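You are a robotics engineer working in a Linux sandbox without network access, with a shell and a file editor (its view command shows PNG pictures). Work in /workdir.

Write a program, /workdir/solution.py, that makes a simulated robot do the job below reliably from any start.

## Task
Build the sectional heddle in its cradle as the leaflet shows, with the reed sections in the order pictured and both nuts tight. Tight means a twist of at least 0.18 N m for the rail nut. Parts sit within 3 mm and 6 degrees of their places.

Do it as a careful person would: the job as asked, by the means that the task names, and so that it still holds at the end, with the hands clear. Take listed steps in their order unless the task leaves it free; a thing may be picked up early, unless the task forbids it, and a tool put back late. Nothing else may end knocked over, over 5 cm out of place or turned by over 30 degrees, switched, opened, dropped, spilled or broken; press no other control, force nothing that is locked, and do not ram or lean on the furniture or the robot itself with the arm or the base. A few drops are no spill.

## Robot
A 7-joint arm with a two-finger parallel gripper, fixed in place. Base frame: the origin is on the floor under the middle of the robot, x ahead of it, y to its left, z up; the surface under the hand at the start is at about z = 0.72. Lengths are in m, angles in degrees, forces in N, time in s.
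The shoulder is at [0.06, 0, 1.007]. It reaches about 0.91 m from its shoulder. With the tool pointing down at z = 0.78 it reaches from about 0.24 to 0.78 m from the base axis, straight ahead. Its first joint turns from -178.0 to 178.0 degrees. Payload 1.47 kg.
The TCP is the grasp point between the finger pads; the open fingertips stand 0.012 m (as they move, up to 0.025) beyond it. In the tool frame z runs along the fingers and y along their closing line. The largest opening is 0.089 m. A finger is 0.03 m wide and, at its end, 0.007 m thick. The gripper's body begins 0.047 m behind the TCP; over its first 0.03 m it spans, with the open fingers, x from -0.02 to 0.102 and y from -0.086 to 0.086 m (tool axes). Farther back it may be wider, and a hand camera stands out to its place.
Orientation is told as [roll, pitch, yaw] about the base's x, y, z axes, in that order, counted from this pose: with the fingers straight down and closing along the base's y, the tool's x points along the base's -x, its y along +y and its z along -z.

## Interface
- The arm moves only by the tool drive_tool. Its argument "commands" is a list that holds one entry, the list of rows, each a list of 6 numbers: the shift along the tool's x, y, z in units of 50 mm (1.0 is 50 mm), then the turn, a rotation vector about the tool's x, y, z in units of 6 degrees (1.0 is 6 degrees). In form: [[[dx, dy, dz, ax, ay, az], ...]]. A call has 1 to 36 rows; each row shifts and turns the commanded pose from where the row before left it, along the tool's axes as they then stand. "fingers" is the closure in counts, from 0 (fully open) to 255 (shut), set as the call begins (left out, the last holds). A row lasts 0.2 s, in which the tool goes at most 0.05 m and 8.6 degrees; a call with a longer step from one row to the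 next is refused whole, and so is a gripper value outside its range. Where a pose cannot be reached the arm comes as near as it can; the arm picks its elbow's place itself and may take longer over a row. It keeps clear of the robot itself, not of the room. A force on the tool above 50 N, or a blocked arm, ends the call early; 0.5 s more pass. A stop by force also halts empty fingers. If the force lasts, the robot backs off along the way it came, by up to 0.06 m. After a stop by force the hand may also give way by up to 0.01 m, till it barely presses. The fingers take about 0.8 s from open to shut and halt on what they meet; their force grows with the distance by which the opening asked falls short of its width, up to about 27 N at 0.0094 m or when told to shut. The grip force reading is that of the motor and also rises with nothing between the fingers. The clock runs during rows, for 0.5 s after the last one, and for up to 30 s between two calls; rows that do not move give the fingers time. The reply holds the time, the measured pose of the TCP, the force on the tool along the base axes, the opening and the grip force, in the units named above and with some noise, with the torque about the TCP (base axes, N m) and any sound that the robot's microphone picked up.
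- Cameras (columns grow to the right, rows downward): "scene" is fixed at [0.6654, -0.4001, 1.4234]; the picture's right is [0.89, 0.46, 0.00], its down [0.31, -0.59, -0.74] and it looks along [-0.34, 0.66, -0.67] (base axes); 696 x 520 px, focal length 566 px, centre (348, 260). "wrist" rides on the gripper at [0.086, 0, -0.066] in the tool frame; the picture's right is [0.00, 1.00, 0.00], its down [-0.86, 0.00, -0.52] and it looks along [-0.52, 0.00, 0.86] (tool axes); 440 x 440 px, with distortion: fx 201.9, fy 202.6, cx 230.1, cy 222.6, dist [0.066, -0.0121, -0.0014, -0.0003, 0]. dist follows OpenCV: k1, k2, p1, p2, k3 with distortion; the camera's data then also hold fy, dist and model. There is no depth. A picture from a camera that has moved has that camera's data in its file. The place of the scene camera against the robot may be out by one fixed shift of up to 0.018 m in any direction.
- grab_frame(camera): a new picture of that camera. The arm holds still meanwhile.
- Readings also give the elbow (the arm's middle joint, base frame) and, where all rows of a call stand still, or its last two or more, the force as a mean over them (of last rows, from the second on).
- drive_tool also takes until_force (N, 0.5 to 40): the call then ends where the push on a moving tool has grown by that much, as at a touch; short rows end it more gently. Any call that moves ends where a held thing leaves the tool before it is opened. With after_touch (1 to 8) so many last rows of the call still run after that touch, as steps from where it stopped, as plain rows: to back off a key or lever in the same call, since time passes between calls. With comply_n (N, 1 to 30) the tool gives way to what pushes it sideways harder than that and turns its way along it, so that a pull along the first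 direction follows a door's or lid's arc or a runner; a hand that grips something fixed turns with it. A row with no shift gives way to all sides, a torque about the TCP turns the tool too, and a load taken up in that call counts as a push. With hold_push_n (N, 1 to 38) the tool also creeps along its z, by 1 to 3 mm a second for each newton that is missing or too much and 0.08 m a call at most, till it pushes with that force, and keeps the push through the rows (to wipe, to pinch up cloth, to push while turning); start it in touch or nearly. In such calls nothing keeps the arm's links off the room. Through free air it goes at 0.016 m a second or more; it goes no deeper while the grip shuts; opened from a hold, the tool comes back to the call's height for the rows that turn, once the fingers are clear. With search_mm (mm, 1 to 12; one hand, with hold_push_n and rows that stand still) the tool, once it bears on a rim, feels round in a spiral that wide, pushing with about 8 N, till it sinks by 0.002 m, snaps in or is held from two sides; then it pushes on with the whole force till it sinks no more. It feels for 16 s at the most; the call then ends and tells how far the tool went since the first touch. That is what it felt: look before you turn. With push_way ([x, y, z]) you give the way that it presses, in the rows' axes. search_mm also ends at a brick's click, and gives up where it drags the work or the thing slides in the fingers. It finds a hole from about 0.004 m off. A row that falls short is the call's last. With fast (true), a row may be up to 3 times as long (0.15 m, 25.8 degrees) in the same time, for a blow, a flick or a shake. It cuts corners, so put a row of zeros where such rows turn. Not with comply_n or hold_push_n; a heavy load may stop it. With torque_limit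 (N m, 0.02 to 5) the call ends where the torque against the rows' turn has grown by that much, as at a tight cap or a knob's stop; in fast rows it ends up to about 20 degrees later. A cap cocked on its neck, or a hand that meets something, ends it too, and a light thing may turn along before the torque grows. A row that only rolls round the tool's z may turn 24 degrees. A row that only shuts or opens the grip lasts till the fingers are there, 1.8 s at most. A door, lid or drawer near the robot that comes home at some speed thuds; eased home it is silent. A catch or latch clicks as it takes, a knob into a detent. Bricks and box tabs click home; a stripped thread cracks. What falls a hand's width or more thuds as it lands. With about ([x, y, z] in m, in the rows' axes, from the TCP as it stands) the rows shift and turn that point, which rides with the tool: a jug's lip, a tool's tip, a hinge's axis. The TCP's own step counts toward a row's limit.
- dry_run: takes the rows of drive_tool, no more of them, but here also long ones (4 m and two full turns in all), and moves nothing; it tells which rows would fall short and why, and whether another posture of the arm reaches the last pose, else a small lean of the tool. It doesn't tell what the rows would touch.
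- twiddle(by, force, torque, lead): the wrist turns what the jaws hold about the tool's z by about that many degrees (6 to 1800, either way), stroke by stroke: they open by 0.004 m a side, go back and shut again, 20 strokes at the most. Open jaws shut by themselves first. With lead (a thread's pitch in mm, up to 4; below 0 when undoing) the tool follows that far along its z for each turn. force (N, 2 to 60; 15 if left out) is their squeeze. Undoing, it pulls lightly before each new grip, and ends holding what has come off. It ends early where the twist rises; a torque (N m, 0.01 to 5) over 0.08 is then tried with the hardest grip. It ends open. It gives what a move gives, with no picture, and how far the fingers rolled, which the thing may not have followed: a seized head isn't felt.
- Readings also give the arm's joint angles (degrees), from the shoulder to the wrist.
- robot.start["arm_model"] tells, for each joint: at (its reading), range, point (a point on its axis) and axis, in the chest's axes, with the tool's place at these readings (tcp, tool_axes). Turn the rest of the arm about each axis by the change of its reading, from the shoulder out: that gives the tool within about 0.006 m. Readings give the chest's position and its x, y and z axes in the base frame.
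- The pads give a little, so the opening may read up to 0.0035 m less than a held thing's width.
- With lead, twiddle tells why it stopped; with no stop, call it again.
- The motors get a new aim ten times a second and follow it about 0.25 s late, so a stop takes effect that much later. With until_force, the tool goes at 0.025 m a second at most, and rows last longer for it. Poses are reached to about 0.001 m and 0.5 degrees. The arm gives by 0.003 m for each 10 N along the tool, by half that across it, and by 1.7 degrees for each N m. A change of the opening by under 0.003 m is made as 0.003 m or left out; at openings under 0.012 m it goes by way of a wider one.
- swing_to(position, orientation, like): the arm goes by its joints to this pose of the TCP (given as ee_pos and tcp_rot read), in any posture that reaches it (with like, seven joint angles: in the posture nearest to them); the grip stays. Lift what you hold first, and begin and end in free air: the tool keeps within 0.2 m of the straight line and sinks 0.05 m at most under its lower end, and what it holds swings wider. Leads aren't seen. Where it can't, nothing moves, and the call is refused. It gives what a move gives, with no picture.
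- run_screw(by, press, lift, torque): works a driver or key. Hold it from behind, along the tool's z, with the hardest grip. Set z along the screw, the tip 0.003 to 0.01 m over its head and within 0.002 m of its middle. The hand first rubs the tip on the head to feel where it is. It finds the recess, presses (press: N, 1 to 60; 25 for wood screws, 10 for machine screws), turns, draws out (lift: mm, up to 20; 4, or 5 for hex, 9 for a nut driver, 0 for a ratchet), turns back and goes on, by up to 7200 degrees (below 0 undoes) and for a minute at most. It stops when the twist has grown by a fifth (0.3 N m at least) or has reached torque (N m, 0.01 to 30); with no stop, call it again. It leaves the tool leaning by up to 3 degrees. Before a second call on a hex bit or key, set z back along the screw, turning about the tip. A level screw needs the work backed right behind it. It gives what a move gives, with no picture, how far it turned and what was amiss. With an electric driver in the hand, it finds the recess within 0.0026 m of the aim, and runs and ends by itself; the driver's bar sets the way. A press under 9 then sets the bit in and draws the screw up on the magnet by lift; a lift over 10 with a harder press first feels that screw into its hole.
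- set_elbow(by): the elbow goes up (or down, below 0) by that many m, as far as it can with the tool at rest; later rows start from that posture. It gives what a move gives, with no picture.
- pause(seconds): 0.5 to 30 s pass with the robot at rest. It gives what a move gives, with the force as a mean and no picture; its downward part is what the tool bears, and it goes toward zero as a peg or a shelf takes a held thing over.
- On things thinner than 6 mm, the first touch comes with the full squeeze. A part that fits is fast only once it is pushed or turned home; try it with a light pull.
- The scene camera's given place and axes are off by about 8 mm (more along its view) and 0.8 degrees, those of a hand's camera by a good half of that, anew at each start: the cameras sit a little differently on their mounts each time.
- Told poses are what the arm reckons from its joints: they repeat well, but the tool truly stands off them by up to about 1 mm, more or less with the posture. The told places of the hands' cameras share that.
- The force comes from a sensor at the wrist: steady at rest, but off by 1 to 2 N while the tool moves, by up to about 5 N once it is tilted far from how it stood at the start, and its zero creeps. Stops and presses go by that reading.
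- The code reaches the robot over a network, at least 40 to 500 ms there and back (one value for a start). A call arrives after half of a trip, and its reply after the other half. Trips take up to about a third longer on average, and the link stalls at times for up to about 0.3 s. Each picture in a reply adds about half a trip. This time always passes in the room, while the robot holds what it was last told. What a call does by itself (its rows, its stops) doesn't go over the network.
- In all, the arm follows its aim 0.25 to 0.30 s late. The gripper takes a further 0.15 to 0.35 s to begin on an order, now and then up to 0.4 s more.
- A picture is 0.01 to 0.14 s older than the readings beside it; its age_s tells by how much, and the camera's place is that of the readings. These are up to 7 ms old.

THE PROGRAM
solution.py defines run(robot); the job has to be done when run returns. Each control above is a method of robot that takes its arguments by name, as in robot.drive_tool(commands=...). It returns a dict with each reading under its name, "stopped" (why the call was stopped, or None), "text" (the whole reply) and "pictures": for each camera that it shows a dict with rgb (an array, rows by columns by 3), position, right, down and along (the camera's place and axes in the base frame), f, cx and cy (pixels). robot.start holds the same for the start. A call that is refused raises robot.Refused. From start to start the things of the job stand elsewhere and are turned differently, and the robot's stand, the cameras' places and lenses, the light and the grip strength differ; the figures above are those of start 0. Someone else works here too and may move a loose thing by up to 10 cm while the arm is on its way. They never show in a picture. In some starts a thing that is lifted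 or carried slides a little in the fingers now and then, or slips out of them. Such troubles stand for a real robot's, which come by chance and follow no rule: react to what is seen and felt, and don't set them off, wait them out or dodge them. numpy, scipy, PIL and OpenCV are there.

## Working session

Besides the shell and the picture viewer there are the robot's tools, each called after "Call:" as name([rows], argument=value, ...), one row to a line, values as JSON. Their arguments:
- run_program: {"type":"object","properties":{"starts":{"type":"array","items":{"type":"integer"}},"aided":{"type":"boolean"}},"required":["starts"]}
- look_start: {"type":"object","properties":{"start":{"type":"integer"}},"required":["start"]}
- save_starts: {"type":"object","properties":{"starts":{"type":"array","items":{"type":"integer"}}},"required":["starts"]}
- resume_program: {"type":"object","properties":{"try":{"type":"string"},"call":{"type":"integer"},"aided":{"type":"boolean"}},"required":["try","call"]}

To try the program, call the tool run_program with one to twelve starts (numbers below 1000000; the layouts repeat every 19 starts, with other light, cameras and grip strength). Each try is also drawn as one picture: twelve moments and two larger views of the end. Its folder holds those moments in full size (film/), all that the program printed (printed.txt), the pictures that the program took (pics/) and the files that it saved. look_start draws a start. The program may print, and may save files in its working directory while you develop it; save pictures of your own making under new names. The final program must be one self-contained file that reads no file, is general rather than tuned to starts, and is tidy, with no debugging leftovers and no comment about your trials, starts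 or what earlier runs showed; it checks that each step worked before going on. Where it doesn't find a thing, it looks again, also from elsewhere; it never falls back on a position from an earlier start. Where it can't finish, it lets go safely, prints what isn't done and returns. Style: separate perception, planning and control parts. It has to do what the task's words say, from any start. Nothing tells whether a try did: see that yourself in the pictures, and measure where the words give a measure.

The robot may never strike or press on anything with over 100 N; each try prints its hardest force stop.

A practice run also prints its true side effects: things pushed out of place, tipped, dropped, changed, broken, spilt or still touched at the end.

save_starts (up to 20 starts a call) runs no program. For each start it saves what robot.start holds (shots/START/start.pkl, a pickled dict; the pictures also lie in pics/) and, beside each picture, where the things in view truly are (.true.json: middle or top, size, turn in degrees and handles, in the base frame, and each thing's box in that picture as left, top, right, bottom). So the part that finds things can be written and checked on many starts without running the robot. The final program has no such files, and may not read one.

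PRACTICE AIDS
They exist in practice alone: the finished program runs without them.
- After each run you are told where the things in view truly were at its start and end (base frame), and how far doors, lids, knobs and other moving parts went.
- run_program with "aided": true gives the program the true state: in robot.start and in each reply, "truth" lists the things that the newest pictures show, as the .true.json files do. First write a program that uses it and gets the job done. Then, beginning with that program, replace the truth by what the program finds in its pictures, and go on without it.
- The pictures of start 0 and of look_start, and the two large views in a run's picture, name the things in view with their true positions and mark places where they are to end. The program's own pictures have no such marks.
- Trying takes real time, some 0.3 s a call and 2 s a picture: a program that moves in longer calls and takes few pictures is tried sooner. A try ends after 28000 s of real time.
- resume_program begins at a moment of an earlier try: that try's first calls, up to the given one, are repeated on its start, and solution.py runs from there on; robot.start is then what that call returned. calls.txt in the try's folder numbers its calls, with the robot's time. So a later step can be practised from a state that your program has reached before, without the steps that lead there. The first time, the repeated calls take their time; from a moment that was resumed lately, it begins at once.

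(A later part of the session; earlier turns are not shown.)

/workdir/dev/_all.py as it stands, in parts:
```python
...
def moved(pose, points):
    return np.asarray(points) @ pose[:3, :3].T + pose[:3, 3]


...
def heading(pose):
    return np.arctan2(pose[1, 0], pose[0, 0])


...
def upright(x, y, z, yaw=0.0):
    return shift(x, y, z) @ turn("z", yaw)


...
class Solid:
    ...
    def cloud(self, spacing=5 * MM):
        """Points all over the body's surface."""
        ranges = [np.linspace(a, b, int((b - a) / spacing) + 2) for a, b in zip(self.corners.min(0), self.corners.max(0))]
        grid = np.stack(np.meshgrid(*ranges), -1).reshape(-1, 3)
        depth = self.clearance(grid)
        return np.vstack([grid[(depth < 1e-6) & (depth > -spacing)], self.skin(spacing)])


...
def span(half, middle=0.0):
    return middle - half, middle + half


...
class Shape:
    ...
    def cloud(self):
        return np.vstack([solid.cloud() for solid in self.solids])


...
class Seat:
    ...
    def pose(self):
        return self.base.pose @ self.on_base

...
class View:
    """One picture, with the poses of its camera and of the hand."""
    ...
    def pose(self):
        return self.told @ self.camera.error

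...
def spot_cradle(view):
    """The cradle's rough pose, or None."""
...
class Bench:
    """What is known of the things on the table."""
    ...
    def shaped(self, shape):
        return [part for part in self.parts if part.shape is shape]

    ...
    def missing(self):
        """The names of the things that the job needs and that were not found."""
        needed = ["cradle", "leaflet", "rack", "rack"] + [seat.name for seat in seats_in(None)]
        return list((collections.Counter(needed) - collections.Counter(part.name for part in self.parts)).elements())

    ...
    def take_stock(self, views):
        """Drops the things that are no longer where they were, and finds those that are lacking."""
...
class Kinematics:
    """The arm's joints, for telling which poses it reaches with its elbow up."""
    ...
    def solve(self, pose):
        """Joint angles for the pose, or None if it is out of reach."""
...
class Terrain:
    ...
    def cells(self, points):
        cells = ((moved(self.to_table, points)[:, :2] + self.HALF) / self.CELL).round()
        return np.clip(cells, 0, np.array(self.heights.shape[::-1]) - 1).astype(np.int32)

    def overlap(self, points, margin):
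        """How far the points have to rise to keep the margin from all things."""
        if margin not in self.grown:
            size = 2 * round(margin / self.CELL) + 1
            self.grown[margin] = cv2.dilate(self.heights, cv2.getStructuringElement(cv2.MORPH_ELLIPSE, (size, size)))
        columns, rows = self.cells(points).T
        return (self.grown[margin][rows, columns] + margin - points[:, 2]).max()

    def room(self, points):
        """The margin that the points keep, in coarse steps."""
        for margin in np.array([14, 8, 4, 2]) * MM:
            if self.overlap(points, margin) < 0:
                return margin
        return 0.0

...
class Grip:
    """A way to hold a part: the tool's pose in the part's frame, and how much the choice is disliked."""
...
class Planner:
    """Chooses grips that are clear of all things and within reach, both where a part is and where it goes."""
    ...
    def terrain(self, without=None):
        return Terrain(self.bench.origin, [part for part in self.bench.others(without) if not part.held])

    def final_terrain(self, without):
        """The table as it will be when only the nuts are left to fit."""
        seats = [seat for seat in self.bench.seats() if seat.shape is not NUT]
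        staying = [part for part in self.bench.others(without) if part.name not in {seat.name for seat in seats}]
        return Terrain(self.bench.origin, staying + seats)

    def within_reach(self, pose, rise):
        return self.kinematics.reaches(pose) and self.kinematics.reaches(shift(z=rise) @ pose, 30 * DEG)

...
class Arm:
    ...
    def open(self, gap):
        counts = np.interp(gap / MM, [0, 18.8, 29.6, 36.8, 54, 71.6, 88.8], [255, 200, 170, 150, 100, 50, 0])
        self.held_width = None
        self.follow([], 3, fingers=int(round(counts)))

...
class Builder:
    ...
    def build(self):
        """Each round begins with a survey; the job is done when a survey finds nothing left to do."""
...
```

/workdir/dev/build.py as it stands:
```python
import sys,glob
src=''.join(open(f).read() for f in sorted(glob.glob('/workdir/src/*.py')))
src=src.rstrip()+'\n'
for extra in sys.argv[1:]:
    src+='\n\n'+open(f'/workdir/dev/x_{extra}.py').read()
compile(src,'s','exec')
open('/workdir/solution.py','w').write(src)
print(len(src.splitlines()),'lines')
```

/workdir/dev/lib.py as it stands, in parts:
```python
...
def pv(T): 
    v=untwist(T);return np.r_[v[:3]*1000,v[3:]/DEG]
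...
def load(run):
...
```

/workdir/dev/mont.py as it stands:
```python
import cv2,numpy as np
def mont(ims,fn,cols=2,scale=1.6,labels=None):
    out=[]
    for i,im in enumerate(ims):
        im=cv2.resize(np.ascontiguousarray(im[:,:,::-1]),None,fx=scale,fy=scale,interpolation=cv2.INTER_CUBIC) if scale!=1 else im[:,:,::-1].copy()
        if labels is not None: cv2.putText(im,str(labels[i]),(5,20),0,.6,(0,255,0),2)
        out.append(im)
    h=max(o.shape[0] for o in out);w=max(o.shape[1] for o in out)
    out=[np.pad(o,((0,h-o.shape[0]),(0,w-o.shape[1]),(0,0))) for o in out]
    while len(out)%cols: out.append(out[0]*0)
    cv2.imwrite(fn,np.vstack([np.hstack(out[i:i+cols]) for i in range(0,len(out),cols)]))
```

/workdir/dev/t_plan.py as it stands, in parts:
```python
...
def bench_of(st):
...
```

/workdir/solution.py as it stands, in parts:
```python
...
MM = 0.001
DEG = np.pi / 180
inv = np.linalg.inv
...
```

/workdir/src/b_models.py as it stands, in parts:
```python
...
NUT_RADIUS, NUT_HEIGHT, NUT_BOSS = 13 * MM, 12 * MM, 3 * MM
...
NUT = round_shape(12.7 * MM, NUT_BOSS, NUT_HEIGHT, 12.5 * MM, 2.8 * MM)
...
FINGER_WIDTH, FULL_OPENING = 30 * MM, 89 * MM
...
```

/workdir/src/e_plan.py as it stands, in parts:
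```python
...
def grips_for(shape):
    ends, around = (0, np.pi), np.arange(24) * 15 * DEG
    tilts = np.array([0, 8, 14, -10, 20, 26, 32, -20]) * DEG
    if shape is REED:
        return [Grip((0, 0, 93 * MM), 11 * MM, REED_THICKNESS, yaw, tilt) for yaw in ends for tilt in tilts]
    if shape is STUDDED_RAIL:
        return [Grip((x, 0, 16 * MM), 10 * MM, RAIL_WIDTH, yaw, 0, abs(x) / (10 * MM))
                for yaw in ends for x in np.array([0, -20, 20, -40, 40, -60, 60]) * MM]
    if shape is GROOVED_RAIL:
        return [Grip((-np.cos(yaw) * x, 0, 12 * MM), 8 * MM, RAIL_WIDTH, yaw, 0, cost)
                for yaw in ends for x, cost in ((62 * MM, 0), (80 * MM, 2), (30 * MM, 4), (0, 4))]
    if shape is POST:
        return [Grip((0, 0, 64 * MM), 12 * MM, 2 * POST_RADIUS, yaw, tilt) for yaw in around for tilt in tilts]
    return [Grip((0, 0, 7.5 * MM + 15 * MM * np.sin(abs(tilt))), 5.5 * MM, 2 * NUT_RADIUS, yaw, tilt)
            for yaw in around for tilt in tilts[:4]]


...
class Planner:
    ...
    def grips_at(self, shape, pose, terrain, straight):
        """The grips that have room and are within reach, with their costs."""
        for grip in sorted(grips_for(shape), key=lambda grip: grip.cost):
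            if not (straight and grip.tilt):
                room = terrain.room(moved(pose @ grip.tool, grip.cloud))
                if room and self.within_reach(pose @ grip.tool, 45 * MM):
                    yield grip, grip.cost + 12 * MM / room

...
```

```bash
cd /workdir/dev; cat > t_nut.py <<'E'
from t_plan import *
for st,ix in((2,0),(18,0),(13,0),(16,0),(12,0)):
    b=bench_of(st);k=Kinematics(pickle.load(open(f'/workdir/shots/{st}/start.pkl','rb')));pl=Planner(k,b)
    nut=b.shaped(NUT)[ix];print(st,moved(inv(b.origin),nut.pose[:3,3])*1000)
    for tag,ter in(('start',pl.terrain(nut)),('final',pl.final_terrain(nut))):
        for tilt in(0,8,14,20,26,32,-10,-20,-28):
            o=[]
            for yaw in range(0,360,15):
                g=Grip((0,0,7.5*MM+15*MM*np.sin(abs(tilt*DEG))),5.5*MM,26*MM,yaw*DEG,tilt*DEG)
                T=upright(*nut.pose[:3,3],heading(b.origin))@g.tool
                r=ter.room(moved(T,g.cloud))
                if r:
                    j=k.solve(T)
                    if j is not None and j[3]>15*DEG: o.append('%d:%d/%d%s'%(yaw,r*1000,j[3]/DEG,'' if pl.within_reach(T,.045) else 'x'))
            print('  ',tag,tilt,' '.join(o[:12]))
E
python3 t_nut.py
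```

```text
2 [-360.27  110.26    0.  ]
   start 0 
   start 8 
   start 14 285:2/27x 315:4/39x
   start 20 270:2/39x 315:2/58
   start 26 270:2/52
   start 32 
   start -10 
   start -20 90:2/39x
   start -28 75:8/32x 90:2/55
   final 0 
   final 8 
   final 14 285:14/27x 300:14/38x 315:14/39x 330:14/36x
   final 20 0:14/29x 270:14/39x 285:14/51 300:14/57 315:14/58 330:14/55 345:14/48
   final 26 0:14/46 270:14/52 285:14/62 300:14/67 315:14/68 330:14/66 345:14/59
   final 32 0:14/53 255:14/39x 270:14/59 285:14/68 300:14/74 330:4/72
   final -10 
   final -20 90:14/39x 105:14/51 120:14/57x 135:14/58x 150:14/55 165:14/48 180:14/29x
   final -28 75:14/32x 90:14/55 105:14/64 120:8/70 135:8/71x 150:8/68 165:8/61 180:8/49
18 [-215.31  -51.67    0.  ]
   start 0 
   start 8 
   start 14 
   start 20 
   start 26 
   start 32 0:2/118
   start -10 
   start -20 
   start -28 
   final 0 
   final 8 
   final 14 
   final 20 
   final 26 
   final 32 
   final -10 
   final -20 
   final -28 
13 [-387.14   76.32    0.  ]
   start 0 
   start 8 255:2/31x 270:8/41 285:8/46 300:8/48 315:4/48
   start 14 285:2/61 300:4/63
   start 20 
   start 26 
   start 32 
   start -10 90:4/47 105:8/52 120:8/54x 135:2/54x
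   start -20 
   start -28 
   final 0 
   final 8 0:14/29x 255:14/31x 270:14/41 285:14/46 300:14/48 315:14/48 330:14/46 345:14/40
   final 14 0:14/48 15:14/29x 240:14/31x 255:14/48 270:14/56 285:14/61 300:14/63 315:14/63 330:14/61 345:14/56
   final 20 0:14/56 15:14/40 240:14/41 255:14/57 270:14/65 285:14/71 300:14/74 315:14/74 330:14/71 345:14/65
   final 26 0:14/62 15:14/45 240:14/46 255:14/62 270:14/72 285:14/78 300:14/81 315:14/81 330:14/78 345:14/72
   final 32 0:4/66 15:14/48 240:14/49 255:14/66 270:14/76 285:14/82 300:14/87 315:14/87 330:4/82 345:8/76
   final -10 75:14/39x 90:14/47 105:14/52 120:14/54x 135:14/54x 150:14/52 165:14/47 180:14/38x
   final -20 60:14/41 75:14/57 90:14/65 105:14/71 120:14/74x 135:14/74x 150:14/71 165:14/65 180:14/56 195:14/40
   final -28 60:14/48 75:14/64 90:14/74 105:14/80 120:8/84x 135:8/83x 150:8/79 165:8/73 180:8/63 195:8/47
16 [-347.9   114.15    0.  ]
   start 0 
   start 8 
   start 14 315:2/45
   start 20 
   start 26 240:2/37x 255:2/56
   start 32 
   start -10 
   start -20 
   start -28 60:4/40
   final 0 
   final 8 
   final 14 270:14/40 285:14/46 300:14/47 315:14/45 330:14/37x
   final 20 255:14/46 270:14/56 285:8/61 300:14/62 315:14/60 330:14/54 345:14/42
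   final 26 240:14/37x 255:14/56 270:14/65 285:8/70 300:8/72 315:14/69 330:14/63 345:14/52
   final 32 0:14/36x 240:14/45 255:14/62 270:14/71 285:8/77 300:8/79
   final -10 
   final -20 75:14/46 90:14/56 105:8/61x 120:14/62x 135:14/60 150:14/54 165:14/42
   final -28 60:14/40 75:14/58 90:14/67 105:8/73 120:8/74x 135:8/72 150:8/65 165:8/55 180:14/28x
12 [-171. -154.    0.]
   start 0 15:14/166x 30:14/166x 45:14/166x 60:8/166x 75:4/166x 90:8/166x 105:14/166x 120:14/166x 135:14/166x 150:8/166x 165:8/166x 180:8/166x
   start 8 15:14/166x 30:14/165 45:14/163 60:14/162 75:4/161 90:2/160 105:8/159x 120:8/159x 135:14/159x 195:14/163 210:8/165 225:8/166x
   start 14 15:14/165x 30:14/163 45:14/160 60:14/158 75:4/156 90:2/155x 105:2/154x 120:2/153x 135:8/154x 195:8/160 210:2/163 225:2/165x
   start 20 0:8/166x 15:14/164x 30:14/161 45:14/157 60:14/154 75:8/151 90:2/149x 135:4/148x 195:4/157 255:8/167x 270:14/166x 285:14/161x
   start 26 0:14/166x 15:14/162 30:14/158 45:14/154 60:14/150 75:14/146x 90:2/144x 255:14/167x 270:14/167x 285:14/163x 315:14/163x 330:14/167x
   start 32 0:14/165x 15:14/161 30:14/156 45:14/150 60:14/146 75:14/141x 90:4/138x 240:4/165x 255:14/168x 270:14/169x 285:14/167x 315:14/168x
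   start -10 15:14/162 30:4/164 45:8/166x 75:4/169x 90:14/171x 105:14/172x 120:14/175x 135:14/172x 150:14/171x 165:14/169x 180:14/168x 195:14/166x
   start -20 15:4/157 75:8/167x 90:14/166x 105:14/161x 135:14/162x 150:14/166x 165:14/167x 180:14/166x 195:14/164x 210:14/161 225:14/157 240:14/154
   start -28 60:2/166x 75:14/168x 90:14/167x 105:14/165x 135:14/165x 150:14/167x 165:14/168x 180:14/166x 195:4/162 210:4/157 225:4/153 240:14/148
   final 0 0:14/166x 15:14/166x 30:14/166x 45:14/166x 60:14/166x 75:14/166x 90:14/166x 105:14/166x 120:14/166x 135:14/166x 150:14/166x 165:14/166x
   final 8 0:14/168x 15:14/166x 30:14/165 45:14/163 60:14/162 75:14/161 90:14/160 105:14/159x 120:14/159x 135:14/159x 150:14/160 165:14/161
   final 14 0:14/167x 15:14/165x 30:14/163 45:14/160 60:14/158 75:14/156 90:14/155x 105:14/154x 120:14/153x 135:14/154x 150:14/155x 165:14/156
   final 20 0:14/166x 15:14/164x 30:14/161 45:14/157 60:14/154 75:14/151 90:14/149x 105:14/148x 120:8/147x 135:8/148x 150:14/149x 165:14/151
   final 26 0:14/166x 15:14/162 30:14/158 45:14/154 60:14/150 75:14/146x 90:14/144x 105:14/142x 120:2/141x 135:2/142x 150:14/144x 165:14/146x
   final 32 0:14/165x 15:14/161 75:4/141x 90:8/138x 105:8/136x 150:8/138x 165:8/141x 180:14/146 195:14/151 210:14/156 225:14/161 240:14/165x
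   final -10 0:14/161 15:14/162 30:14/164 45:14/166x 60:14/168x 75:14/169x 90:14/171x 105:14/172x 120:14/175x 135:14/172x 150:14/171x 165:14/169x
   final -20 0:14/154 15:14/157 30:14/161 45:14/164x 60:14/166x 75:14/167x 90:14/166x 105:14/161x 135:14/162x 150:14/166x 165:14/167x 180:14/166x
   final -28 0:8/149 15:14/153 30:14/157 45:14/162 60:14/166x 75:14/168x 90:14/167x 105:14/165x 135:14/165x 150:14/167x 165:14/168x 180:14/166x
```

```bash
cd /workdir/dev; cat > t_nut2.py <<'E'
from t_plan import *
st=18
b=bench_of(st);k=Kinematics(pickle.load(open(f'/workdir/shots/{st}/start.pkl','rb')));pl=Planner(k,b)
nut=b.shaped(NUT)[0]
for p in b.parts: print(p.name,pv(inv(b.origin)@p.pose))
for tag,ter in(('start',pl.terrain(nut)),('final',pl.final_terrain(nut))):
  for yaw,tilt in((180,0),(180,-10),(180,-5),(165,-10),(195,-10),(0,0),(0,8),(0,14)):
    g=Grip((0,0,7.5*MM+15*MM*np.sin(abs(tilt*DEG))),5.5*MM,26*MM,yaw*DEG,tilt*DEG)
    T=upright(*nut.pose[:3,3],heading(b.origin))@g.tool
    P=moved(T,g.cloud);ter.room(P);ter.overlap(P,.002)
    c,r=ter.cells(P).T;o=ter.grown[.002][r,c]+.002-P[:,2]
    bad=o>0
    print(tag,yaw,tilt,bad.sum(),[ (x.min(0)*1000,x.max(0)*1000) for x in [moved(inv(b.origin),P[bad])] if len(x)],g.cloud[o.argmax()]*1000)
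E
python3 t_nut2.py
```

```text
cradle [0. 0. 0. 0. 0. 0.]
leaflet [  0. 143.   0.   0.   0.   0.]
studded rail [-25.81  99.65   0.     0.     0.     0.  ]
grooved rail [ -25.1  -125.92    0.      0.      0.    170.  ]
nut [-215.31  -51.67    0.      0.      0.     87.  ]
nut [ 421.79 -116.02    0.     -0.     -0.   -140.  ]
rack [-265.   -22.4    0.     0.     0.     0. ]
post [-370.   30.    0.    0.    0.    0.]
yellow reed [-265.  -134.9    3.     0.     0.     0. ]
red reed [-265.   -59.9    3.     0.     0.     0. ]
blue reed [-265.    15.1    3.     0.     0.     0. ]
white reed [-265.    90.1    3.     0.     0.     0. ]
rack [265.  -22.4   0.    0.    0.    0. ]
post [370.  30.   0.   0.   0.   0.]
blue reed [ 265.  -134.9    3.     0.     0.     0. ]
yellow reed [265.  -59.9   3.    0.    0.    0. ]
red reed [265.   15.1   3.    0.    0.    0. ]
white reed [265.   90.1   3.    0.    0.    0. ]
start 180 0 36 [(array([-275.31,  -63.67,  107.42]), array([-245.31,  -55.27,  107.42]))] [-60.    3.6 -80. ]
start 180 -10 36 [(array([-231.04,  -71.67,    7.29]), array([-231.04,  -31.67,    7.29]))] [-15.   -20.    25.42]
start 180 -5 0 [] [-35.  12. -80.]
start 165 -10 105 [(array([-237.35,  -82.32,    6.55]), array([-231.07,  -60.16,   19.75]))] [-10.71  20.    25.42]
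start 195 -10 105 [(array([-237.35,  -43.18,    6.55]), array([-231.07,  -21.02,   19.75]))] [-10.71 -20.    25.42]
start 0 0 120 [(array([-289.98,  -66.67,   82.42]), array([-285.31,  -53.03,  106.96]))] [ 70. -15. -55.]
start 0 8 172 [(array([-289.33,  -66.67,   93.52]), array([-272.33,  -53.81,  108.83]))] [ 70. -15. -55.]
start 0 14 170 [(array([-287.75,  -71.67,    9.42]), array([-231.2 ,  -31.67,  108.69]))] [ 15.   -20.    25.42]
final 180 0 36 [(array([-275.31,  -63.67,  107.42]), array([-245.31,  -55.27,  107.42]))] [-60.    3.6 -80. ]
final 180 -10 58 [(array([-231.04,  -71.67,    7.29]), array([-158.56,   -0.24,  142.75]))] [ 26.43 -50.71 -83.79]
final 180 -5 0 [] [-35.  12. -80.]
final 165 -10 135 [(array([-237.35,  -82.32,    6.55]), array([-157.16,  -10.61,  134.29]))] [ 20. -50. -47.]
final 195 -10 693 [(array([-237.35,  -43.18,    6.55]), array([-90.32,  -3.25, 133.15]))] [112. -15. -55.]
final 0 0 120 [(array([-289.98,  -66.67,   82.42]), array([-285.31,  -53.03,  106.96]))] [ 70. -15. -55.]
final 0 8 182 [(array([-289.33,  -66.67,   93.52]), array([-167.08,   -0.53,  134.39]))] [-27.71  50.86 -91.14]
final 0 14 220 [(array([-287.75,  -71.67,    9.42]), array([-149.45,   -0.2 ,  143.89]))] [-23.86  50.43 -69.07]
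```

View /workdir/shots/18/pics/000_scene.png

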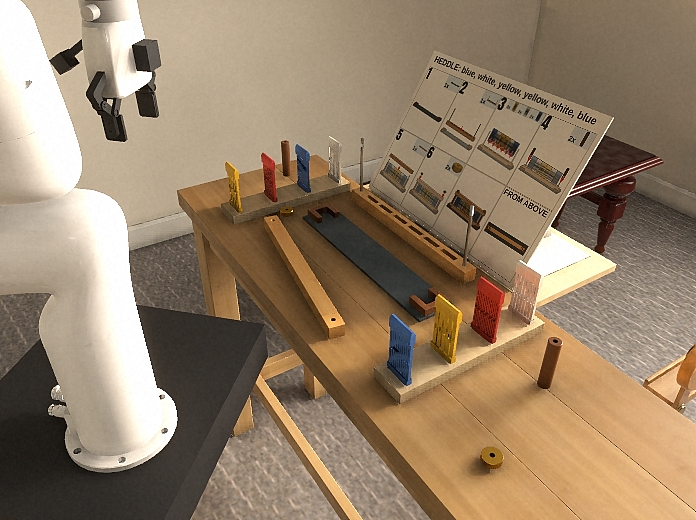

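```bash
cd /workdir; python3 - <<'E'
s=open('src/e_plan.py').read()
s=s.replace("""    return [Grip((0, 0, 7.5 * MM + 15 * MM * np.sin(abs(tilt))), 5.5 * MM, 2 * NUT_RADIUS, yaw, tilt)
            for yaw in around for tilt in tilts[:4]]
""","""    ways = [(0, tilt) for tilt in tilts] + list(itertools.product(span(8 * MM), tilts[:4]))
    return [Grip((aside * np.cos(yaw), aside * np.sin(yaw), 7.5 * MM + FINGER_WIDTH / 2 * np.sin(abs(tilt))),
                 5.5 * MM, 2 * NUT_RADIUS, yaw, tilt, abs(aside) / (3 * MM))
            for yaw in around for aside, tilt in ways]
""")
s=s.replace("if not (straight and grip.tilt):","if not (straight and grip.cost):")
open('src/e_plan.py','w').write(s)
s=open('dev/build.py').read()
s=s.replace("src=src.rstrip()","if not sys.argv[1:]: src=''.join(l for l in src.splitlines(True) if not l.rstrip().endswith('# DEV'))\nsrc=src.rstrip()")
open('dev/build.py','w').write(s)
E
tail -c 200 src/d_scene.py | cat -A | tail -2; for f in src/*.py; do tail -c1 $f | xxd | head -1; done
cd dev; (python3 t_plan.py 2 12 13 > /tmp/a.txt &  python3 t_plan.py 16 18 1 > /tmp/b.txt; wait); cat /tmp/a.txt /tmp/b.txt; cat t_det.py; head -40 ../runs/010_start3/calls.txt
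```

```text
 if gain > 0 else "", np.round([gain, scores.ravel()[self.belief.argmax()], support(self.part, [view], parts)], 2), untwist(inv(self.pose_after(*self.best(self.belief))) @ self.part.pose) / U)  # DEV$
2 4 MOVE[-360.  110.]->[-360.  -80.]*14/135/90 s/0/0 b/180/180 w/180/180 y/180/180 y/180/180 w/180/180 b/180/180 p*8/180/180 p/180/180 g/180/180 n/165/180 n/180/180
12 2 MOVE[-171. -154.]->[-180. -130.]*8/210/225 s/180/180 b/180/180 w/180/180 y/180/180 y/180/180 w/180/180 b/180/180 p/180/180 p/180/180 g/180/180 n/180/180 n/180/180
13 3 MOVE[-387.   76.]->[-360.  -80.]*8/120/135 s/180/180 b/180/180 w/180/180 y/180/180 y/180/180 w/180/180 b/180/180 p/180/180 p/180/180 g/195/180 n/165/180 n/180/180
16 3 MOVE[-348.  114.]->[-180.   85.]*14/135/90 s/180/180 b/180/180 w/180/180 y/180/180 y/180/180 w*8/180/180 b/180/180 p/180/180 p/180/180 g/180/180 n/135/180 n/180/180
18 3 MOVE[-215.  -52.]->[-360.  -80.]/165/180 s/180/180 b/180/180 w/180/180 y/180/180 y/180/180 w/180/180 b/180/180 p*8/180/180 p/180/180 g/165/180 n/165/180 n/180/180
1 2 s/180/180 b/180/180 w/180/180 y/180/180 y/180/180 w*26/180/0 b/180/180 p*14/150/180 p/180/180 g/165/180 n/180/180 n/180/180
from lib import *
for run in sys.argv[1:]:
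    arm,L,V=load(run);st=int(run.split('start')[1])
    V=[v for v in V.values() if v.camera.on_hand][:10]
    t=time.time()
    rough=spot_cradle([View(L[0][2]['pictures']['scene'],arm.room_camera,.088,arm.pose)])
    B=Bench(rough);B.take_stock(V);print(run,pv(arm.hand_camera.error),time.time()-t)
    for P in B.parts:
        q=pv(inv(B.origin)@P.pose)
        lab=''
        if P.shape is REED:
            lab=np.round(P.lab)
        print('  ',P.name,q[[0,1,2,5]].round(1),round(support(P,V,B.parts),2) if P.name!='leaflet' else '',lab)
1 2.8 s drive_tool
2 7.2 s swing_to
3 8.3 s drive_tool
4 11.6 s drive_tool
5 11.8 s grab_frame
6 15.2 s drive_tool
7 15.4 s grab_frame
8 18.8 s drive_tool
9 19.0 s grab_frame
10 22.2 s drive_tool
11 22.4 s grab_frame
12 25.6 s drive_tool
13 25.8 s grab_frame
14 29.3 s drive_tool
15 29.5 s grab_frame
16 34.3 s drive_tool
17 34.5 s grab_frame
18 39.7 s drive_tool
19 39.9 s grab_frame
20 43.3 s drive_tool
21 43.5 s grab_frame
22 47.1 s drive_tool
23 47.3 s grab_frame
24 50.9 s drive_tool
25 51.1 s grab_frame
26 55.9 s drive_tool
27 56.1 s grab_frame
28 72.3 s drive_tool
29 77.0 s drive_tool
30 77.2 s grab_frame
31 79.1 s drive_tool
32 81.4 s drive_tool
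33 83.9 s drive_tool
34 84.1 s grab_frame
35 86.7 s drive_tool
36 86.9 s grab_frame
37 90.2 s drive_tool
38 91.5 s drive_tool
39 93.0 s drive_tool
40 93.2 s grab_framebash: xxd: command not found
bash: xxd: command not found
bash: xxd: command not found
bash: xxd: command not found
bash: xxd: command not found
bash: xxd: command not found
bash: xxd: command not found
```

```bash
cd /workdir/dev; cat > t_det.py <<'E'
from lib import *
import io,contextlib
for run in sys.argv[1:]:
    arm,L,V=load(run);st=int(run.split('start')[1])
    V=[v for v in V.values() if v.camera.on_hand][:10 if run<'008' else 12]
    t=time.time()
    rough=spot_cradle(View(L[0][2]['pictures']['scene'],arm.room_camera,.088,arm.pose))
    B=Bench(rough);B.take_stock(V);print(run,pv(arm.hand_camera.error),time.time()-t,B.missing())
    print([(P.name,*pv(inv(B.origin)@P.pose)[[0,1,2]].round(1).tolist(),round(float(getattr(P,'share',0)),2)) for P in B.parts])
    t=time.time()
    B.take_stock(V);print(run,pv(arm.hand_camera.error),time.time()-t,B.missing())
E
(python3 t_det.py 010_start3 007_start1 > /tmp/a.txt &  python3 t_det.py 007_start12 007_start18 > /tmp/b.txt; wait); cat /tmp/a.txt /tmp/b.txt | grep -v confirm; grep confirm /tmp/a.txt | head -20
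```

```text
leaflet 0.14363995852987155 93 96
010_start3 [-2.35  0.94 -2.9   0.02  0.36  0.16] 19.460291385650635 []
[('cradle', -0.0, 0.0, 0.2, 0.87), ('studded rail', 41.5, 78.6, -0.0, 0.91), ('grooved rail', 45.5, -99.9, 0.0, 0.94), ('red reed', 265.3, 14.8, 2.7, 0.67), ('white reed', -264.7, 89.7, 3.1, 0.66), ('blue reed', 265.0, -135.3, 3.0, 0.65), ('yellow reed', -264.9, -134.7, 3.3, 0.64), ('yellow reed', 265.3, -60.3, 3.1, 0.63), ('red reed', -265.0, -60.1, 2.6, 0.6), ('blue reed', -265.0, 15.1, 2.5, 0.58), ('rack', -265.0, -22.2, -0.3, 0.82), ('rack', 265.3, -22.3, -0.1, 0.77), ('post', -370.1, 29.9, 0.5, 0.95), ('post', 370.4, 29.7, 0.5, 0.82), ('nut', -344.2, 119.1, -0.1, 0.86), ('nut', 346.8, -71.2, 0.1, 0.76), ('white reed', 265.4, 89.9, 3.4, 0.66), ('leaflet', -0.0, 143.6, 0.0, 0.0)]
010_start3 [-2.35  0.93 -2.91  0.01  0.36  0.16] 22.748864889144897 []
leaflet 0.14336647772179223 12 15
007_start1 [ 2.3   4.99 -7.29  0.22 -0.06 -0.15] 19.46733808517456 []
[('cradle', 0.0, -0.0, -0.1, 0.84), ('studded rail', -22.7, 89.7, 0.1, 0.93), ('grooved rail', 38.7, -120.8, -0.7, 0.93), ('white reed', -264.6, 89.8, 2.9, 0.75), ('blue reed', -265.3, 14.8, 2.1, 0.7), ('white reed', 264.9, 89.6, 3.1, 0.65), ('blue reed', 264.8, -135.4, 2.2, 0.61), ('red reed', 264.9, 14.9, 2.0, 0.56), ('yellow reed', -265.1, -134.9, 2.2, 0.55), ('red reed', -265.7, -60.5, 2.1, 0.5), ('rack', 264.9, -22.1, -0.6, 0.81), ('rack', -265.1, -22.2, -0.6, 0.8), ('post', 369.7, 29.6, 0.4, 0.94), ('post', -370.2, 30.1, -0.4, 0.91), ('nut', 416.3, -122.8, -0.4, 0.88), ('nut', -381.6, -79.7, -0.9, 0.83), ('yellow reed', 264.8, -60.0, 2.3, 0.62), ('leaflet', 0.0, 143.4, 0.0, 0.0)]
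007_start1 [ 2.27  5.02 -7.33  0.22 -0.06 -0.15] 8.130333185195923 []
leaflet 0.14390626250104643 19 23
007_start12 [-0.76 -2.74  1.02  0.12 -0.36 -0.18] 16.126113891601562 []
[('cradle', -0.1, -0.1, -0.2, 0.81), ('studded rail', -17.8, 81.4, -0.2, 0.92), ('grooved rail', 38.3, -86.7, -0.2, 0.91), ('white reed', -264.7, 89.8, 2.9, 0.68), ('yellow reed', 264.5, -60.2, 2.4, 0.67), ('blue reed', 264.8, -135.5, 2.4, 0.66), ('red reed', 265.0, 14.7, 2.1, 0.63), ('white reed', 264.6, 89.6, 2.7, 0.6), ('blue reed', -265.1, 15.0, 2.3, 0.54), ('yellow reed', -265.4, -135.0, 2.2, 0.49), ('red reed', -265.1, -60.1, 2.6, 0.49), ('rack', -265.2, -22.2, -0.5, 0.81), ('rack', 264.8, -22.6, -0.4, 0.78), ('post', -370.3, 30.2, 0.1, 0.9), ('post', 370.2, 29.6, -0.4, 0.9), ('nut', 355.8, -138.6, -0.4, 0.85), ('nut', -170.9, -153.6, -0.2, 0.85), ('leaflet', -0.0, 143.9, 0.0, 0.0)]
007_start12 [-0.78 -2.73  1.    0.12 -0.35 -0.18] 18.47319769859314 []
leaflet 0.14058769610651917 8 11
007_start18 [ 7.52  0.37 -1.37  0.67 -0.19  0.19] 16.500952005386353 []
[('cradle', 0.0, 0.0, 0.6, 0.81), ('studded rail', -25.9, 99.6, 0.5, 0.89), ('grooved rail', -25.2, -126.4, 0.7, 0.84), ('white reed', -264.5, 89.8, 3.8, 0.66), ('red reed', 265.1, 15.0, 2.9, 0.64), ('yellow reed', 264.8, -59.9, 3.7, 0.63), ('blue reed', -265.1, 15.1, 3.0, 0.6), ('red reed', -264.8, -60.0, 3.4, 0.55), ('blue reed', 265.5, -135.5, 3.2, 0.52), ('rack', -265.0, -22.3, 0.6, 0.81), ('rack', 265.1, -22.4, 0.4, 0.7), ('post', -370.3, 30.5, 0.6, 0.83), ('post', 370.4, 30.0, 0.2, 0.78), ('nut', 422.8, -116.7, 0.1, 0.87), ('nut', -215.1, -51.0, 0.5, 0.83), ('white reed', 265.0, 89.9, 3.5, 0.65), ('yellow reed', -264.7, -134.7, 3.9, 0.54), ('leaflet', -0.0, 140.6, -0.0, 0.0)]
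007_start18 [ 7.54  0.51 -1.56  0.67 -0.2   0.19] 13.339628458023071 []
   confirm cradle 0.88 [-0.   -0.    0.    0.01 -0.   -0.  ]
   confirm studded rail 0.91 [-0. -0.  0. -0.  0.  0.]
   confirm grooved rail 0.95 [-0.    0.03  0.    0.12 -0.    0.  ]
   confirm red reed 0.68 [ 0.01  0.03 -0.06  0.01  0.    0.08]
   confirm white reed 0.71 [-0.03 -0.02 -0.05 -0.03  0.    0.01]
   confirm blue reed 0.71 [-0.07  0.06  0.25  0.01  0.01  0.07]
   confirm yellow reed 0.67 [-0.02  0.02  0.03  0.    0.02 -0.01]
   confirm yellow reed 0.61 [-0.04  0.06  0.02  0.04 -0.01 -0.03]
   confirm red reed 0.62 [ 0.07 -0.01  0.06 -0.02 -0.02  0.02]
   confirm blue reed 0.72 [ 0.04 -0.08  0.01 -0.04 -0.02  0.04]
   confirm rack 0.83 [-0.01 -0.    0.02  0.01  0.05 -0.  ]
   confirm rack 0.79 [ 0.01 -0.01  0.01  0.01 -0.03 -0.  ]
   confirm post 0.95 [ 0.01  0.    0.04  0.    0.   -0.  ]
   confirm post 0.81 [-0.01  0.01  0.04  0.   -0.01  0.01]
   confirm nut 0.86 [-0.    0.01 -0.01  0.   -0.   -0.  ]
   confirm nut 0.75 [-0.01 -0.01  0.03  0.    0.    0.  ]
   confirm white reed 0.67 [ 0.06  0.02 -0.08 -0.03  0.01 -0.15]
   confirm cradle 0.84 [-0.   -0.    0.01 -0.03 -0.   -0.  ]
   confirm studded rail 0.93 [ 0.  0.  0.  0. -0. -0.]
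   confirm grooved rail 0.93 [ 0.01  0.02  0.01  0.07 -0.   -0.  ]
```

```bash
cd /workdir; python3 dev/build.py rec
```

```text
1631 lines
```

Call:
run_program(starts=[2,18,12], aided=true)

```text
start 2: the program ran to its end; ended at 516 s after 211 calls; force stops 0; side effects: none; picture: runs/011_start2/film.png
truly, at the start (base frame, m): studded rail middle [0.313, 0.535, 0.789], turned -42.0 degrees; blue reed section middle [0.099, 0.644, 0.775], turned -45.0 degrees; white reed section middle [0.527, 0.322, 0.775], turned -45.0 degrees; yellow reed section middle [-0.007, 0.537, 0.775], turned -45.0 degrees; yellow reed section middle [0.421, 0.216, 0.775], turned -45.0 degrees; white reed section middle [0.152, 0.697, 0.775], turned -45.0 degrees; blue reed section middle [0.368, 0.163, 0.775], turned -45.0 degrees; end post middle [0.035, 0.728, 0.759], turned -45.0 degrees; end post middle [0.559, 0.205, 0.759], turned -45.0 degrees; grooved rail middle [0.211, 0.322, 0.731], turned -46.0 degrees; rail nut middle [0.099, 0.778, 0.726], turned 93.0 degrees; rail nut middle [0.585, 0.159, 0.726], turned -112.0 degrees; red reed section middle [0.474, 0.269, 0.775], turned -45.0 degrees; heddle cradle middle [0.276, 0.446, 0.73], turned -45.0 degrees; sectional heddle leaflet middle [0.448, 0.618, 0.853], turned -45.0 degrees
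truly, at the end (base frame, m): studded rail middle [0.313, 0.535, 0.789], turned -42.0 degrees; blue reed section middle [0.099, 0.644, 0.775], turned -45.0 degrees; white reed section middle [0.527, 0.322, 0.775], turned -45.0 degrees; yellow reed section middle [-0.007, 0.537, 0.775], turned -45.0 degrees; yellow reed section middle [0.421, 0.216, 0.775], turned -45.0 degrees; white reed section middle [0.152, 0.697, 0.775], turned -45.0 degrees; blue reed section middle [0.368, 0.163, 0.775], turned -45.0 degrees; end post middle [0.035, 0.728, 0.759], turned -45.0 degrees; end post middle [0.559, 0.205, 0.759], turned -45.0 degrees; grooved rail middle [0.211, 0.322, 0.731], turned -46.0 degrees; rail nut middle [0.099, 0.778, 0.726], turned 93.0 degrees; rail nut middle [0.585, 0.159, 0.726], turned -112.0 degrees; red reed section middle [0.046, 0.59, 0.775], turned -45.0 degrees; heddle cradle middle [0.276, 0.446, 0.73], turned -45.0 degrees; sectional heddle leaflet middle [0.448, 0.618, 0.853], turned -45.0 degrees
 41), ('yellow reed', -265, -135, 2, 0.56, 82, 9, 75), ('blue reed', -264, 15, 3, 0.56, 52, 0, -24), ('blue reed', 264, -135, 2, 0.55, 73, -5, -31), ('yellow reed', 265, -60, 2, 0.53, 70, 8, 53), ('red reed', -265, -60, 2, 0.53, 52, 55, 42), ('rack', -265, -22, 0, 0.84), ('rack', 265, -22, -1, 0.74), ('post', -370, 30, 1, 0.8), ('post', 370, 30, 1, 0.76), ('nut', 422, 16, -1, 0.86), ('nut', -360, 110, 1, 0.66), ('yellow reed', 265, 90, 3, 0.67, 83, 6, 30), ('leaflet', 0, 144, 0, 0.0)]
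Setback: not found: white reed.
184
   confirm cradle 0.85 [ 0.1  -0.13 -0.08 -0.02 -0.01 -0.03]
   confirm studded rail 0.87 [ 0.13  0.21 -0.42  0.06  0.02 -0.01]
   confirm grooved rail 0.89 [-0.11  0.11 -0.26 -0.01 -0.04 -0.01]
   confirm white reed 0.62 [ 0.08 -0.05 -0.1  -0.01  0.    0.23]
   confirm red reed 0.61 [-0.18  0.1   0.01 -0.01 -0.01  0.22]
   confirm yellow reed 0.64 [0.18 0.12 0.41 0.01 0.02 0.05]
   confirm blue reed 0.68 [-0.31 -0.01 -0.68 -0.02 -0.01  0.17]
   confirm blue reed 0.63 [ 0.3   0.04 -0.46  0.    0.    0.41]
   confirm yellow reed 0.57 [ 0.02  0.04 -0.05 -0.01 -0.    0.32]
   confirm red reed 0.54 [-0.02 -0.07  0.04  0.01 -0.01  0.48]
   confirm rack 0.9 [ 0.16 -0.01  0.4  -0.02  0.03  0.11]
   confirm rack 0.82 [-0.08  0.06  0.15  0.02  0.03 -0.01]
   confirm post 0.77 [ 0.15 -0.01  0.31  0.01  0.01 -0.  ]
   confirm post 0.8 [-0.17  0.29 -0.49  0.01 -0.01  0.01]
   confirm nut 0.85 [-0.25  0.26 -0.14  0.    0.    0.  ]
   confirm nut 0.67 [-0.21 -0.04  0.12  0.   -0.   -0.  ]
   confirm yellow reed 0.64 [-0.04 -0.28  0.58 -0.04 -0.    0.01]
survey 210 [-0.16  5.36 -0.77  0.18  0.07  0.01]
[('cradle', 0, 0, 0, 0.83), ('studded rail', -36, 90, 0, 0.87), ('grooved rail', 42, -134, -1, 0.86), ('white reed', -265, 90, 4, 0.61, 78, 2, 21), ('red reed', 265, 15, 2, 0.6, 59, 41, 41), ('yellow reed', -265, -135, 3, 0.56, 82, 9, 75), ('blue reed', -265, 14, 3, 0.56, 52, 0, -24), ('blue reed', 265, -135, 1, 0.55, 73, -5, -31), ('yellow reed', 265, -59, 2, 0.53, 70, 8, 53), ('red reed', -265, -60, 2, 0.53, 52, 55, 42), ('rack', -265, -22, 0, 0.84), ('rack', 265, -22, -1, 0.74), ('post', -370, 30, 1, 0.8), ('post', 370, 30, 0, 0.76), ('nut', 421, 16, -1, 0.86), ('nut', -360, 110, 2, 0.66), ('yellow reed', 265, 90, 3, 0.67, 83, 6, 30), ('leaflet', 0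, 144, 0, 0.0)]
Setback: not found: white reed.
210
Not done: studded rail, blue reed, white reed, yellow reed, yellow reed, white reed, blue reed, post, post, grooved rail, nut, nut
cpu 86.633139398 calls 212

start 18: the program ran to its end; ended at 1109 s after 492 calls; force stops 0; side effects: none; picture: runs/011_start18/film.png
truly, at the start (base frame, m): studded rail middle [0.328, 0.534, 0.789], turned -45.0 degrees; blue reed section middle [0.099, 0.644, 0.775], turned -45.0 degrees; white reed section middle [0.527, 0.322, 0.775], turned -45.0 degrees; yellow reed section middle [-0.007, 0.537, 0.775], turned -45.0 degrees; yellow reed section middle [0.421, 0.216, 0.775], turned -45.0 degrees; white reed section middle [0.152, 0.697, 0.775], turned -45.0 degrees; blue reed section middle [0.368, 0.163, 0.775], turned -45.0 degrees; end post middle [0.035, 0.728, 0.759], turned -45.0 degrees; end post middle [0.559, 0.205, 0.759], turned -45.0 degrees; grooved rail middle [0.169, 0.374, 0.731], turned 125.0 degrees; rail nut middle [0.087, 0.561, 0.726], turned 42.0 degrees; rail nut middle [0.492, 0.065, 0.726], turned 175.0 degrees; red reed section middle [0.046, 0.59, 0.775], turned -45.0 degrees; heddle cradle middle [0.276, 0.446, 0.73], turned -45.0 degrees
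truly, at the end (base frame, m): studded rail middle [0.275, 0.446, 0.797], turned -45.0 degrees; blue reed section middle [0.194, 0.528, 0.791], turned -45.0 degrees; white reed section middle [0.324, 0.397, 0.791], turned -45.0 degrees; yellow reed section middle [0.259, 0.462, 0.791], turned -45.0 degrees; yellow reed section middle [0.291, 0.43, 0.791], turned -45.0 degrees; white reed section middle [0.227, 0.495, 0.791], turned -45.0 degrees; blue reed section middle [0.357, 0.365, 0.791], turned -45.0 degrees; end post middle [0.166, 0.556, 0.793], turned -45.0 degrees; end post middle [0.384, 0.338, 0.793], turned -45.0 degrees; grooved rail middle [0.275, 0.447, 0.843], turned 135.0 degrees; rail nut middle [-0.036, 0.645, 0.726], turned 56.0 degrees; rail nut middle [0.492, 0.065, 0.726], turned 175.0 degrees; red reed section middle [0.046, 0.59, 0.775], turned -45.0 degrees; heddle cradle middle [0.276, 0.446, 0.73], turned -45.0 degrees; sectional heddle leaflet middle [0.438, 0.623, 0.853], turned -45.0 degrees
, 0, 0, 6, 0.89), ('grooved rail', -1, 1, 112, 0.87), ('red reed', 266, 15, 3, 0.69, 58, 45, 37), ('yellow reed', 23, 0, 18, 0.64, 71, 9, 47), ('white reed', -69, -2, 16, 0.61, 68, 4, 16), ('red reed', -265, -60, 3, 0.61, 52, 57, 42), ('blue reed', -109, 2, 21, 0.56, 46, 3, -28), ('yellow reed', -23, -1, 20, 0.53, 84, -1, 65), ('white reed', 68, -4, 19, 0.5, 71, 18, 29), ('rack', -265, -22, 0, 0.86), ('rack', 265, -22, 0, 0.8), ('post', -155, 1, 34, 0.88), ('post', 153, 0, 35, 0.78), ('nut', 423, -116, 0, 0.87), ('nut', -361, -80, 1, 0.85), ('leaflet', 0, 141, 0, 0.0), ('peg', -370, 30, 1, 0.0), ('peg', 370, 30, 0, 0.0)]
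Setback: not found: blue reed.
465
   confirm cradle 0.74 [-0.08  0.07  0.23 -0.    0.06  0.02]
   confirm studded rail 0.61 [ 0.03 -0.15  0.44 -0.01  0.03 -0.02]
   confirm grooved rail 0.84 [ 0.13  0.13 -0.07  0.06  0.01  0.06]
   confirm red reed 0.72 [-0.23  0.28 -0.47 -0.02 -0.    0.25]
   confirm yellow reed 0.76 [ 0.13 -0.1   0.21  0.01 -0.    0.19]
   confirm white reed 0.57 [ 0.12 -0.69 -0.12 -0.01 -0.    1.14]
   confirm red reed 0.59 [-0.13 -0.01  0.2  -0.01  0.02  0.57]
   confirm blue reed 0.48 [ 0.73 -0.01 -0.01 -0.    0.   -0.37]
   confirm yellow reed 0.66 [ 0.11  0.53 -0.15 -0.    0.    2.26]
   confirm white reed 0.65 [-0.45  0.48 -0.21  0.    0.01  1.3 ]
   confirm rack 0.89 [ 0.13 -0.    0.3  -0.01 -0.02 -0.02]
   confirm rack 0.82 [ 0.19  0.   -0.07  0.09 -0.04 -0.01]
   confirm post 0.7 [ 0.09 -0.08  0.09 -0.   -0.   -0.  ]
   confirm post 0.69 [ 0.61  0.18 -0.02 -0.01  0.01 -0.01]
   confirm nut 0.89 [-0.04  0.06  0.01  0.    0.    0.  ]
   confirm nut 0.85 [ 0.21  0.43  0.17  0.   -0.   -0.  ]
survey 491 [ 7.54  0.55 -1.21  0.68 -0.2   0.17]
[('cradle', 0, 0, 0, 0.82), ('studded rail', 0, 0, 6, 0.89), ('grooved rail', -1, 1, 111, 0.87), ('red reed', 266, 15, 2, 0.69, 58, 45, 37), ('yellow reed', 23, 0, 19, 0.64, 71, 9, 47), ('white reed', -68, -2, 15, 0.61, 68, 4, 16), ('red reed', -264, -60, 2, 0.61, 52, 57, 42), ('blue reed', -108, 1, 21, 0.56, 46, 3, -28), ('yellow reed', -23, 0, 19, 0.53, 84, -1, 65), ('white reed', 68, -3, 18, 0.5, 71, 18, 29), ('rack', -264, -22, -1, 0.86), ('rack', 266, -22, 0, 0.8), ('post', -154, 0, 34, 0.88), ('post', 154, 1, 35, 0.78), ('nut', 423, -116, 0, 0.87), ('nut', -361, -79, 0, 0.85), ('leaflet', 0, 141, -1, 0.0), ('peg', -369, 30, 0, 0.0), ('peg', 370, 30, 1, 0.0)]
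Setback: not found: blue reed.
491
Not done: blue reed, white reed, blue reed, nut, nut
cpu 130.818225481 calls 493

start 12: the program ran to its end; ended at 1119 s after 478 calls; force stops 0; side effects: none; picture: runs/011_start12/film.png
truly, at the start (base frame, m): studded rail middle [0.542, -0.012, 0.789], turned -94.0 degrees; blue reed section middle [0.475, 0.235, 0.775], turned -90.0 degrees; white reed section middle [0.55, -0.295, 0.775], turned -90.0 degrees; yellow reed section middle [0.325, 0.235, 0.775], turned -90.0 degrees; yellow reed section middle [0.4, -0.295, 0.775], turned -90.0 degrees; white reed section middle [0.55, 0.235, 0.775], turned -90.0 degrees; blue reed section middle [0.325, -0.295, 0.775], turned -90.0 degrees; end post middle [0.49, 0.34, 0.759], turned -90.0 degrees; end post middle [0.49, -0.4, 0.759], turned -90.0 degrees; grooved rail middle [0.373, -0.069, 0.731], turned -91.0 degrees; rail nut middle [0.306, 0.141, 0.726], turned 170.0 degrees; rail nut middle [0.321, -0.386, 0.726], turned -120.0 degrees; red reed section middle [0.4, 0.235, 0.775], turned -90.0 degrees; heddle cradle middle [0.46, -0.03, 0.73], turned -90.0 degrees; sectional heddle leaflet middle [0.704, -0.03, 0.853], turned -90.0 degrees; red reed section middle [0.475, -0.295, 0.775], turned -90.0 degrees
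truly, at the end (base frame, m): studded rail middle [0.46, -0.031, 0.797], turned -90.0 degrees; blue reed section middle [0.46, 0.084, 0.791], turned -90.0 degrees; white reed section middle [0.46, -0.1, 0.791], turned -90.0 degrees; yellow reed section middle [0.46, -0.007, 0.791], turned -90.0 degrees; yellow reed section middle [0.46, -0.054, 0.791], turned -90.0 degrees; white reed section middle [0.46, 0.038, 0.791], turned -90.0 degrees; blue reed section middle [0.46, -0.146, 0.791], turned 90.0 degrees; end post middle [0.46, 0.123, 0.793], turned -91.0 degrees; end post middle [0.461, -0.185, 0.793], turned -89.0 degrees; grooved rail middle [0.461, -0.03, 0.843], turned -90.0 degrees; rail nut middle [0.33, 0.148, 0.726], turned 126.0 degrees; rail nut middle [0.321, -0.386, 0.726], turned -120.0 degrees; red reed section middle [0.4, 0.235, 0.775], turned -90.0 degrees; heddle cradle middle [0.46, -0.03, 0.73], turned -90.0 degrees; sectional heddle leaflet middle [0.704, -0.03, 0.853], turned -90.0 degrees
 -0.01  0.02 -0.  ]
   confirm nut 0.93 [-0.17  0.04  0.05  0.   -0.    0.  ]
   confirm nut 0.87 [ 0.28 -0.19 -0.05  0.   -0.   -0.  ]
survey 451 [-0.78 -2.97  1.17  0.08 -0.36 -0.2 ]
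[('cradle', 0, 0, 0, 0.82), ('studded rail', 1, 1, 5, 0.91), ('grooved rail', 0, 0, 112, 0.92), ('white reed', 71, 2, 20, 0.64, 71, 3, 15), ('yellow reed', 24, 1, 21, 0.62, 87, -10, 57), ('red reed', 265, 15, 3, 0.6, 54, 47, 31), ('red reed', -265, -60, 1, 0.57, 44, 48, 32), ('yellow reed', -23, 0, 23, 0.55, 75, 3, 69), ('rack', -265, -22, -1, 0.85), ('rack', 265, -23, 0, 0.77), ('post', -153, 0, 35, 0.92), ('post', 155, 1, 35, 0.85), ('nut', 356, -139, 0, 0.89), ('nut', -178, -130, -1, 0.83), ('leaflet', 0, 144, 0, 0.0), ('peg', -370, 30, 0, 0.0), ('peg', 370, 30, 1, 0.0)]
Setback: not found: blue reed, blue reed, white reed.
451
   confirm cradle 0.69 [-0.09 -0.17  0.04  0.01 -0.03 -0.01]
   confirm studded rail 0.55 [-0.42 -0.12  0.14 -0.11  0.04  0.01]
   confirm grooved rail 0.88 [ 0.08 -0.04 -0.11  0.    0.02  0.01]
   confirm white reed 0.71 [-0.06 -0.18  0.02  0.    0.01 -2.09]
   confirm yellow reed 0.76 [ 0.47 -0.15  0.19  0.   -0.    1.91]
   confirm red reed 0.7 [ 0.07 -0.04  0.25 -0.03 -0.    0.11]
   confirm red reed 0.55 [ 0.08 -0.06 -0.05  0.01 -0.01  0.22]
   confirm yellow reed 0.72 [-0.06  0.06 -0.02  0.   -0.   -0.57]
   confirm rack 0.89 [-0.26 -0.2  -0.22  0.07 -0.01 -0.01]
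   confirm rack 0.86 [-0.08  0.17  0.02 -0.09 -0.04 -0.01]
   confirm post 0.84 [ 0.02 -0.14 -0.37 -0.02 -0.01  0.  ]
   confirm post 0.93 [ 0.01 -0.21 -0.33 -0.01  0.01 -0.  ]
   confirm nut 0.92 [0.17 0.15 0.05 0.   0.   0.  ]
   confirm nut 0.83 [-0.31 -0.03  0.13  0.   -0.    0.  ]
survey 477 [-0.96 -2.92  1.03  0.09 -0.33 -0.2 ]
[('cradle', 0, 0, 0, 0.82), ('studded rail', 0, 1, 5, 0.91), ('grooved rail', 0, 0, 112, 0.92), ('white reed', 71, 2, 20, 0.64, 71, 3, 15), ('yellow reed', 24, 1, 22, 0.62, 87, -10, 57), ('red reed', 265, 15, 3, 0.6, 54, 47, 31), ('red reed', -265, -60, 1, 0.57, 44, 48, 32), ('yellow reed', -23, 1, 23, 0.55, 75, 3, 69), ('rack', -265, -22, -1, 0.85), ('rack', 265, -22, 0, 0.77), ('post', -153, 0, 34, 0.92), ('post', 155, 1, 35, 0.85), ('nut', 356, -138, 0, 0.89), ('nut', -178, -130, -1, 0.83), ('leaflet', 0, 144, 0, 0.0), ('peg', -370, 30, 0, 0.0), ('peg', 370, 30, 1, 0.0)]
Setback: not found: blue reed, blue reed, white reed.
477
Not done: blue reed, white reed, yellow reed, yellow reed, white reed, blue reed, post, nut, nut
cpu 123.353558197 calls 479
```

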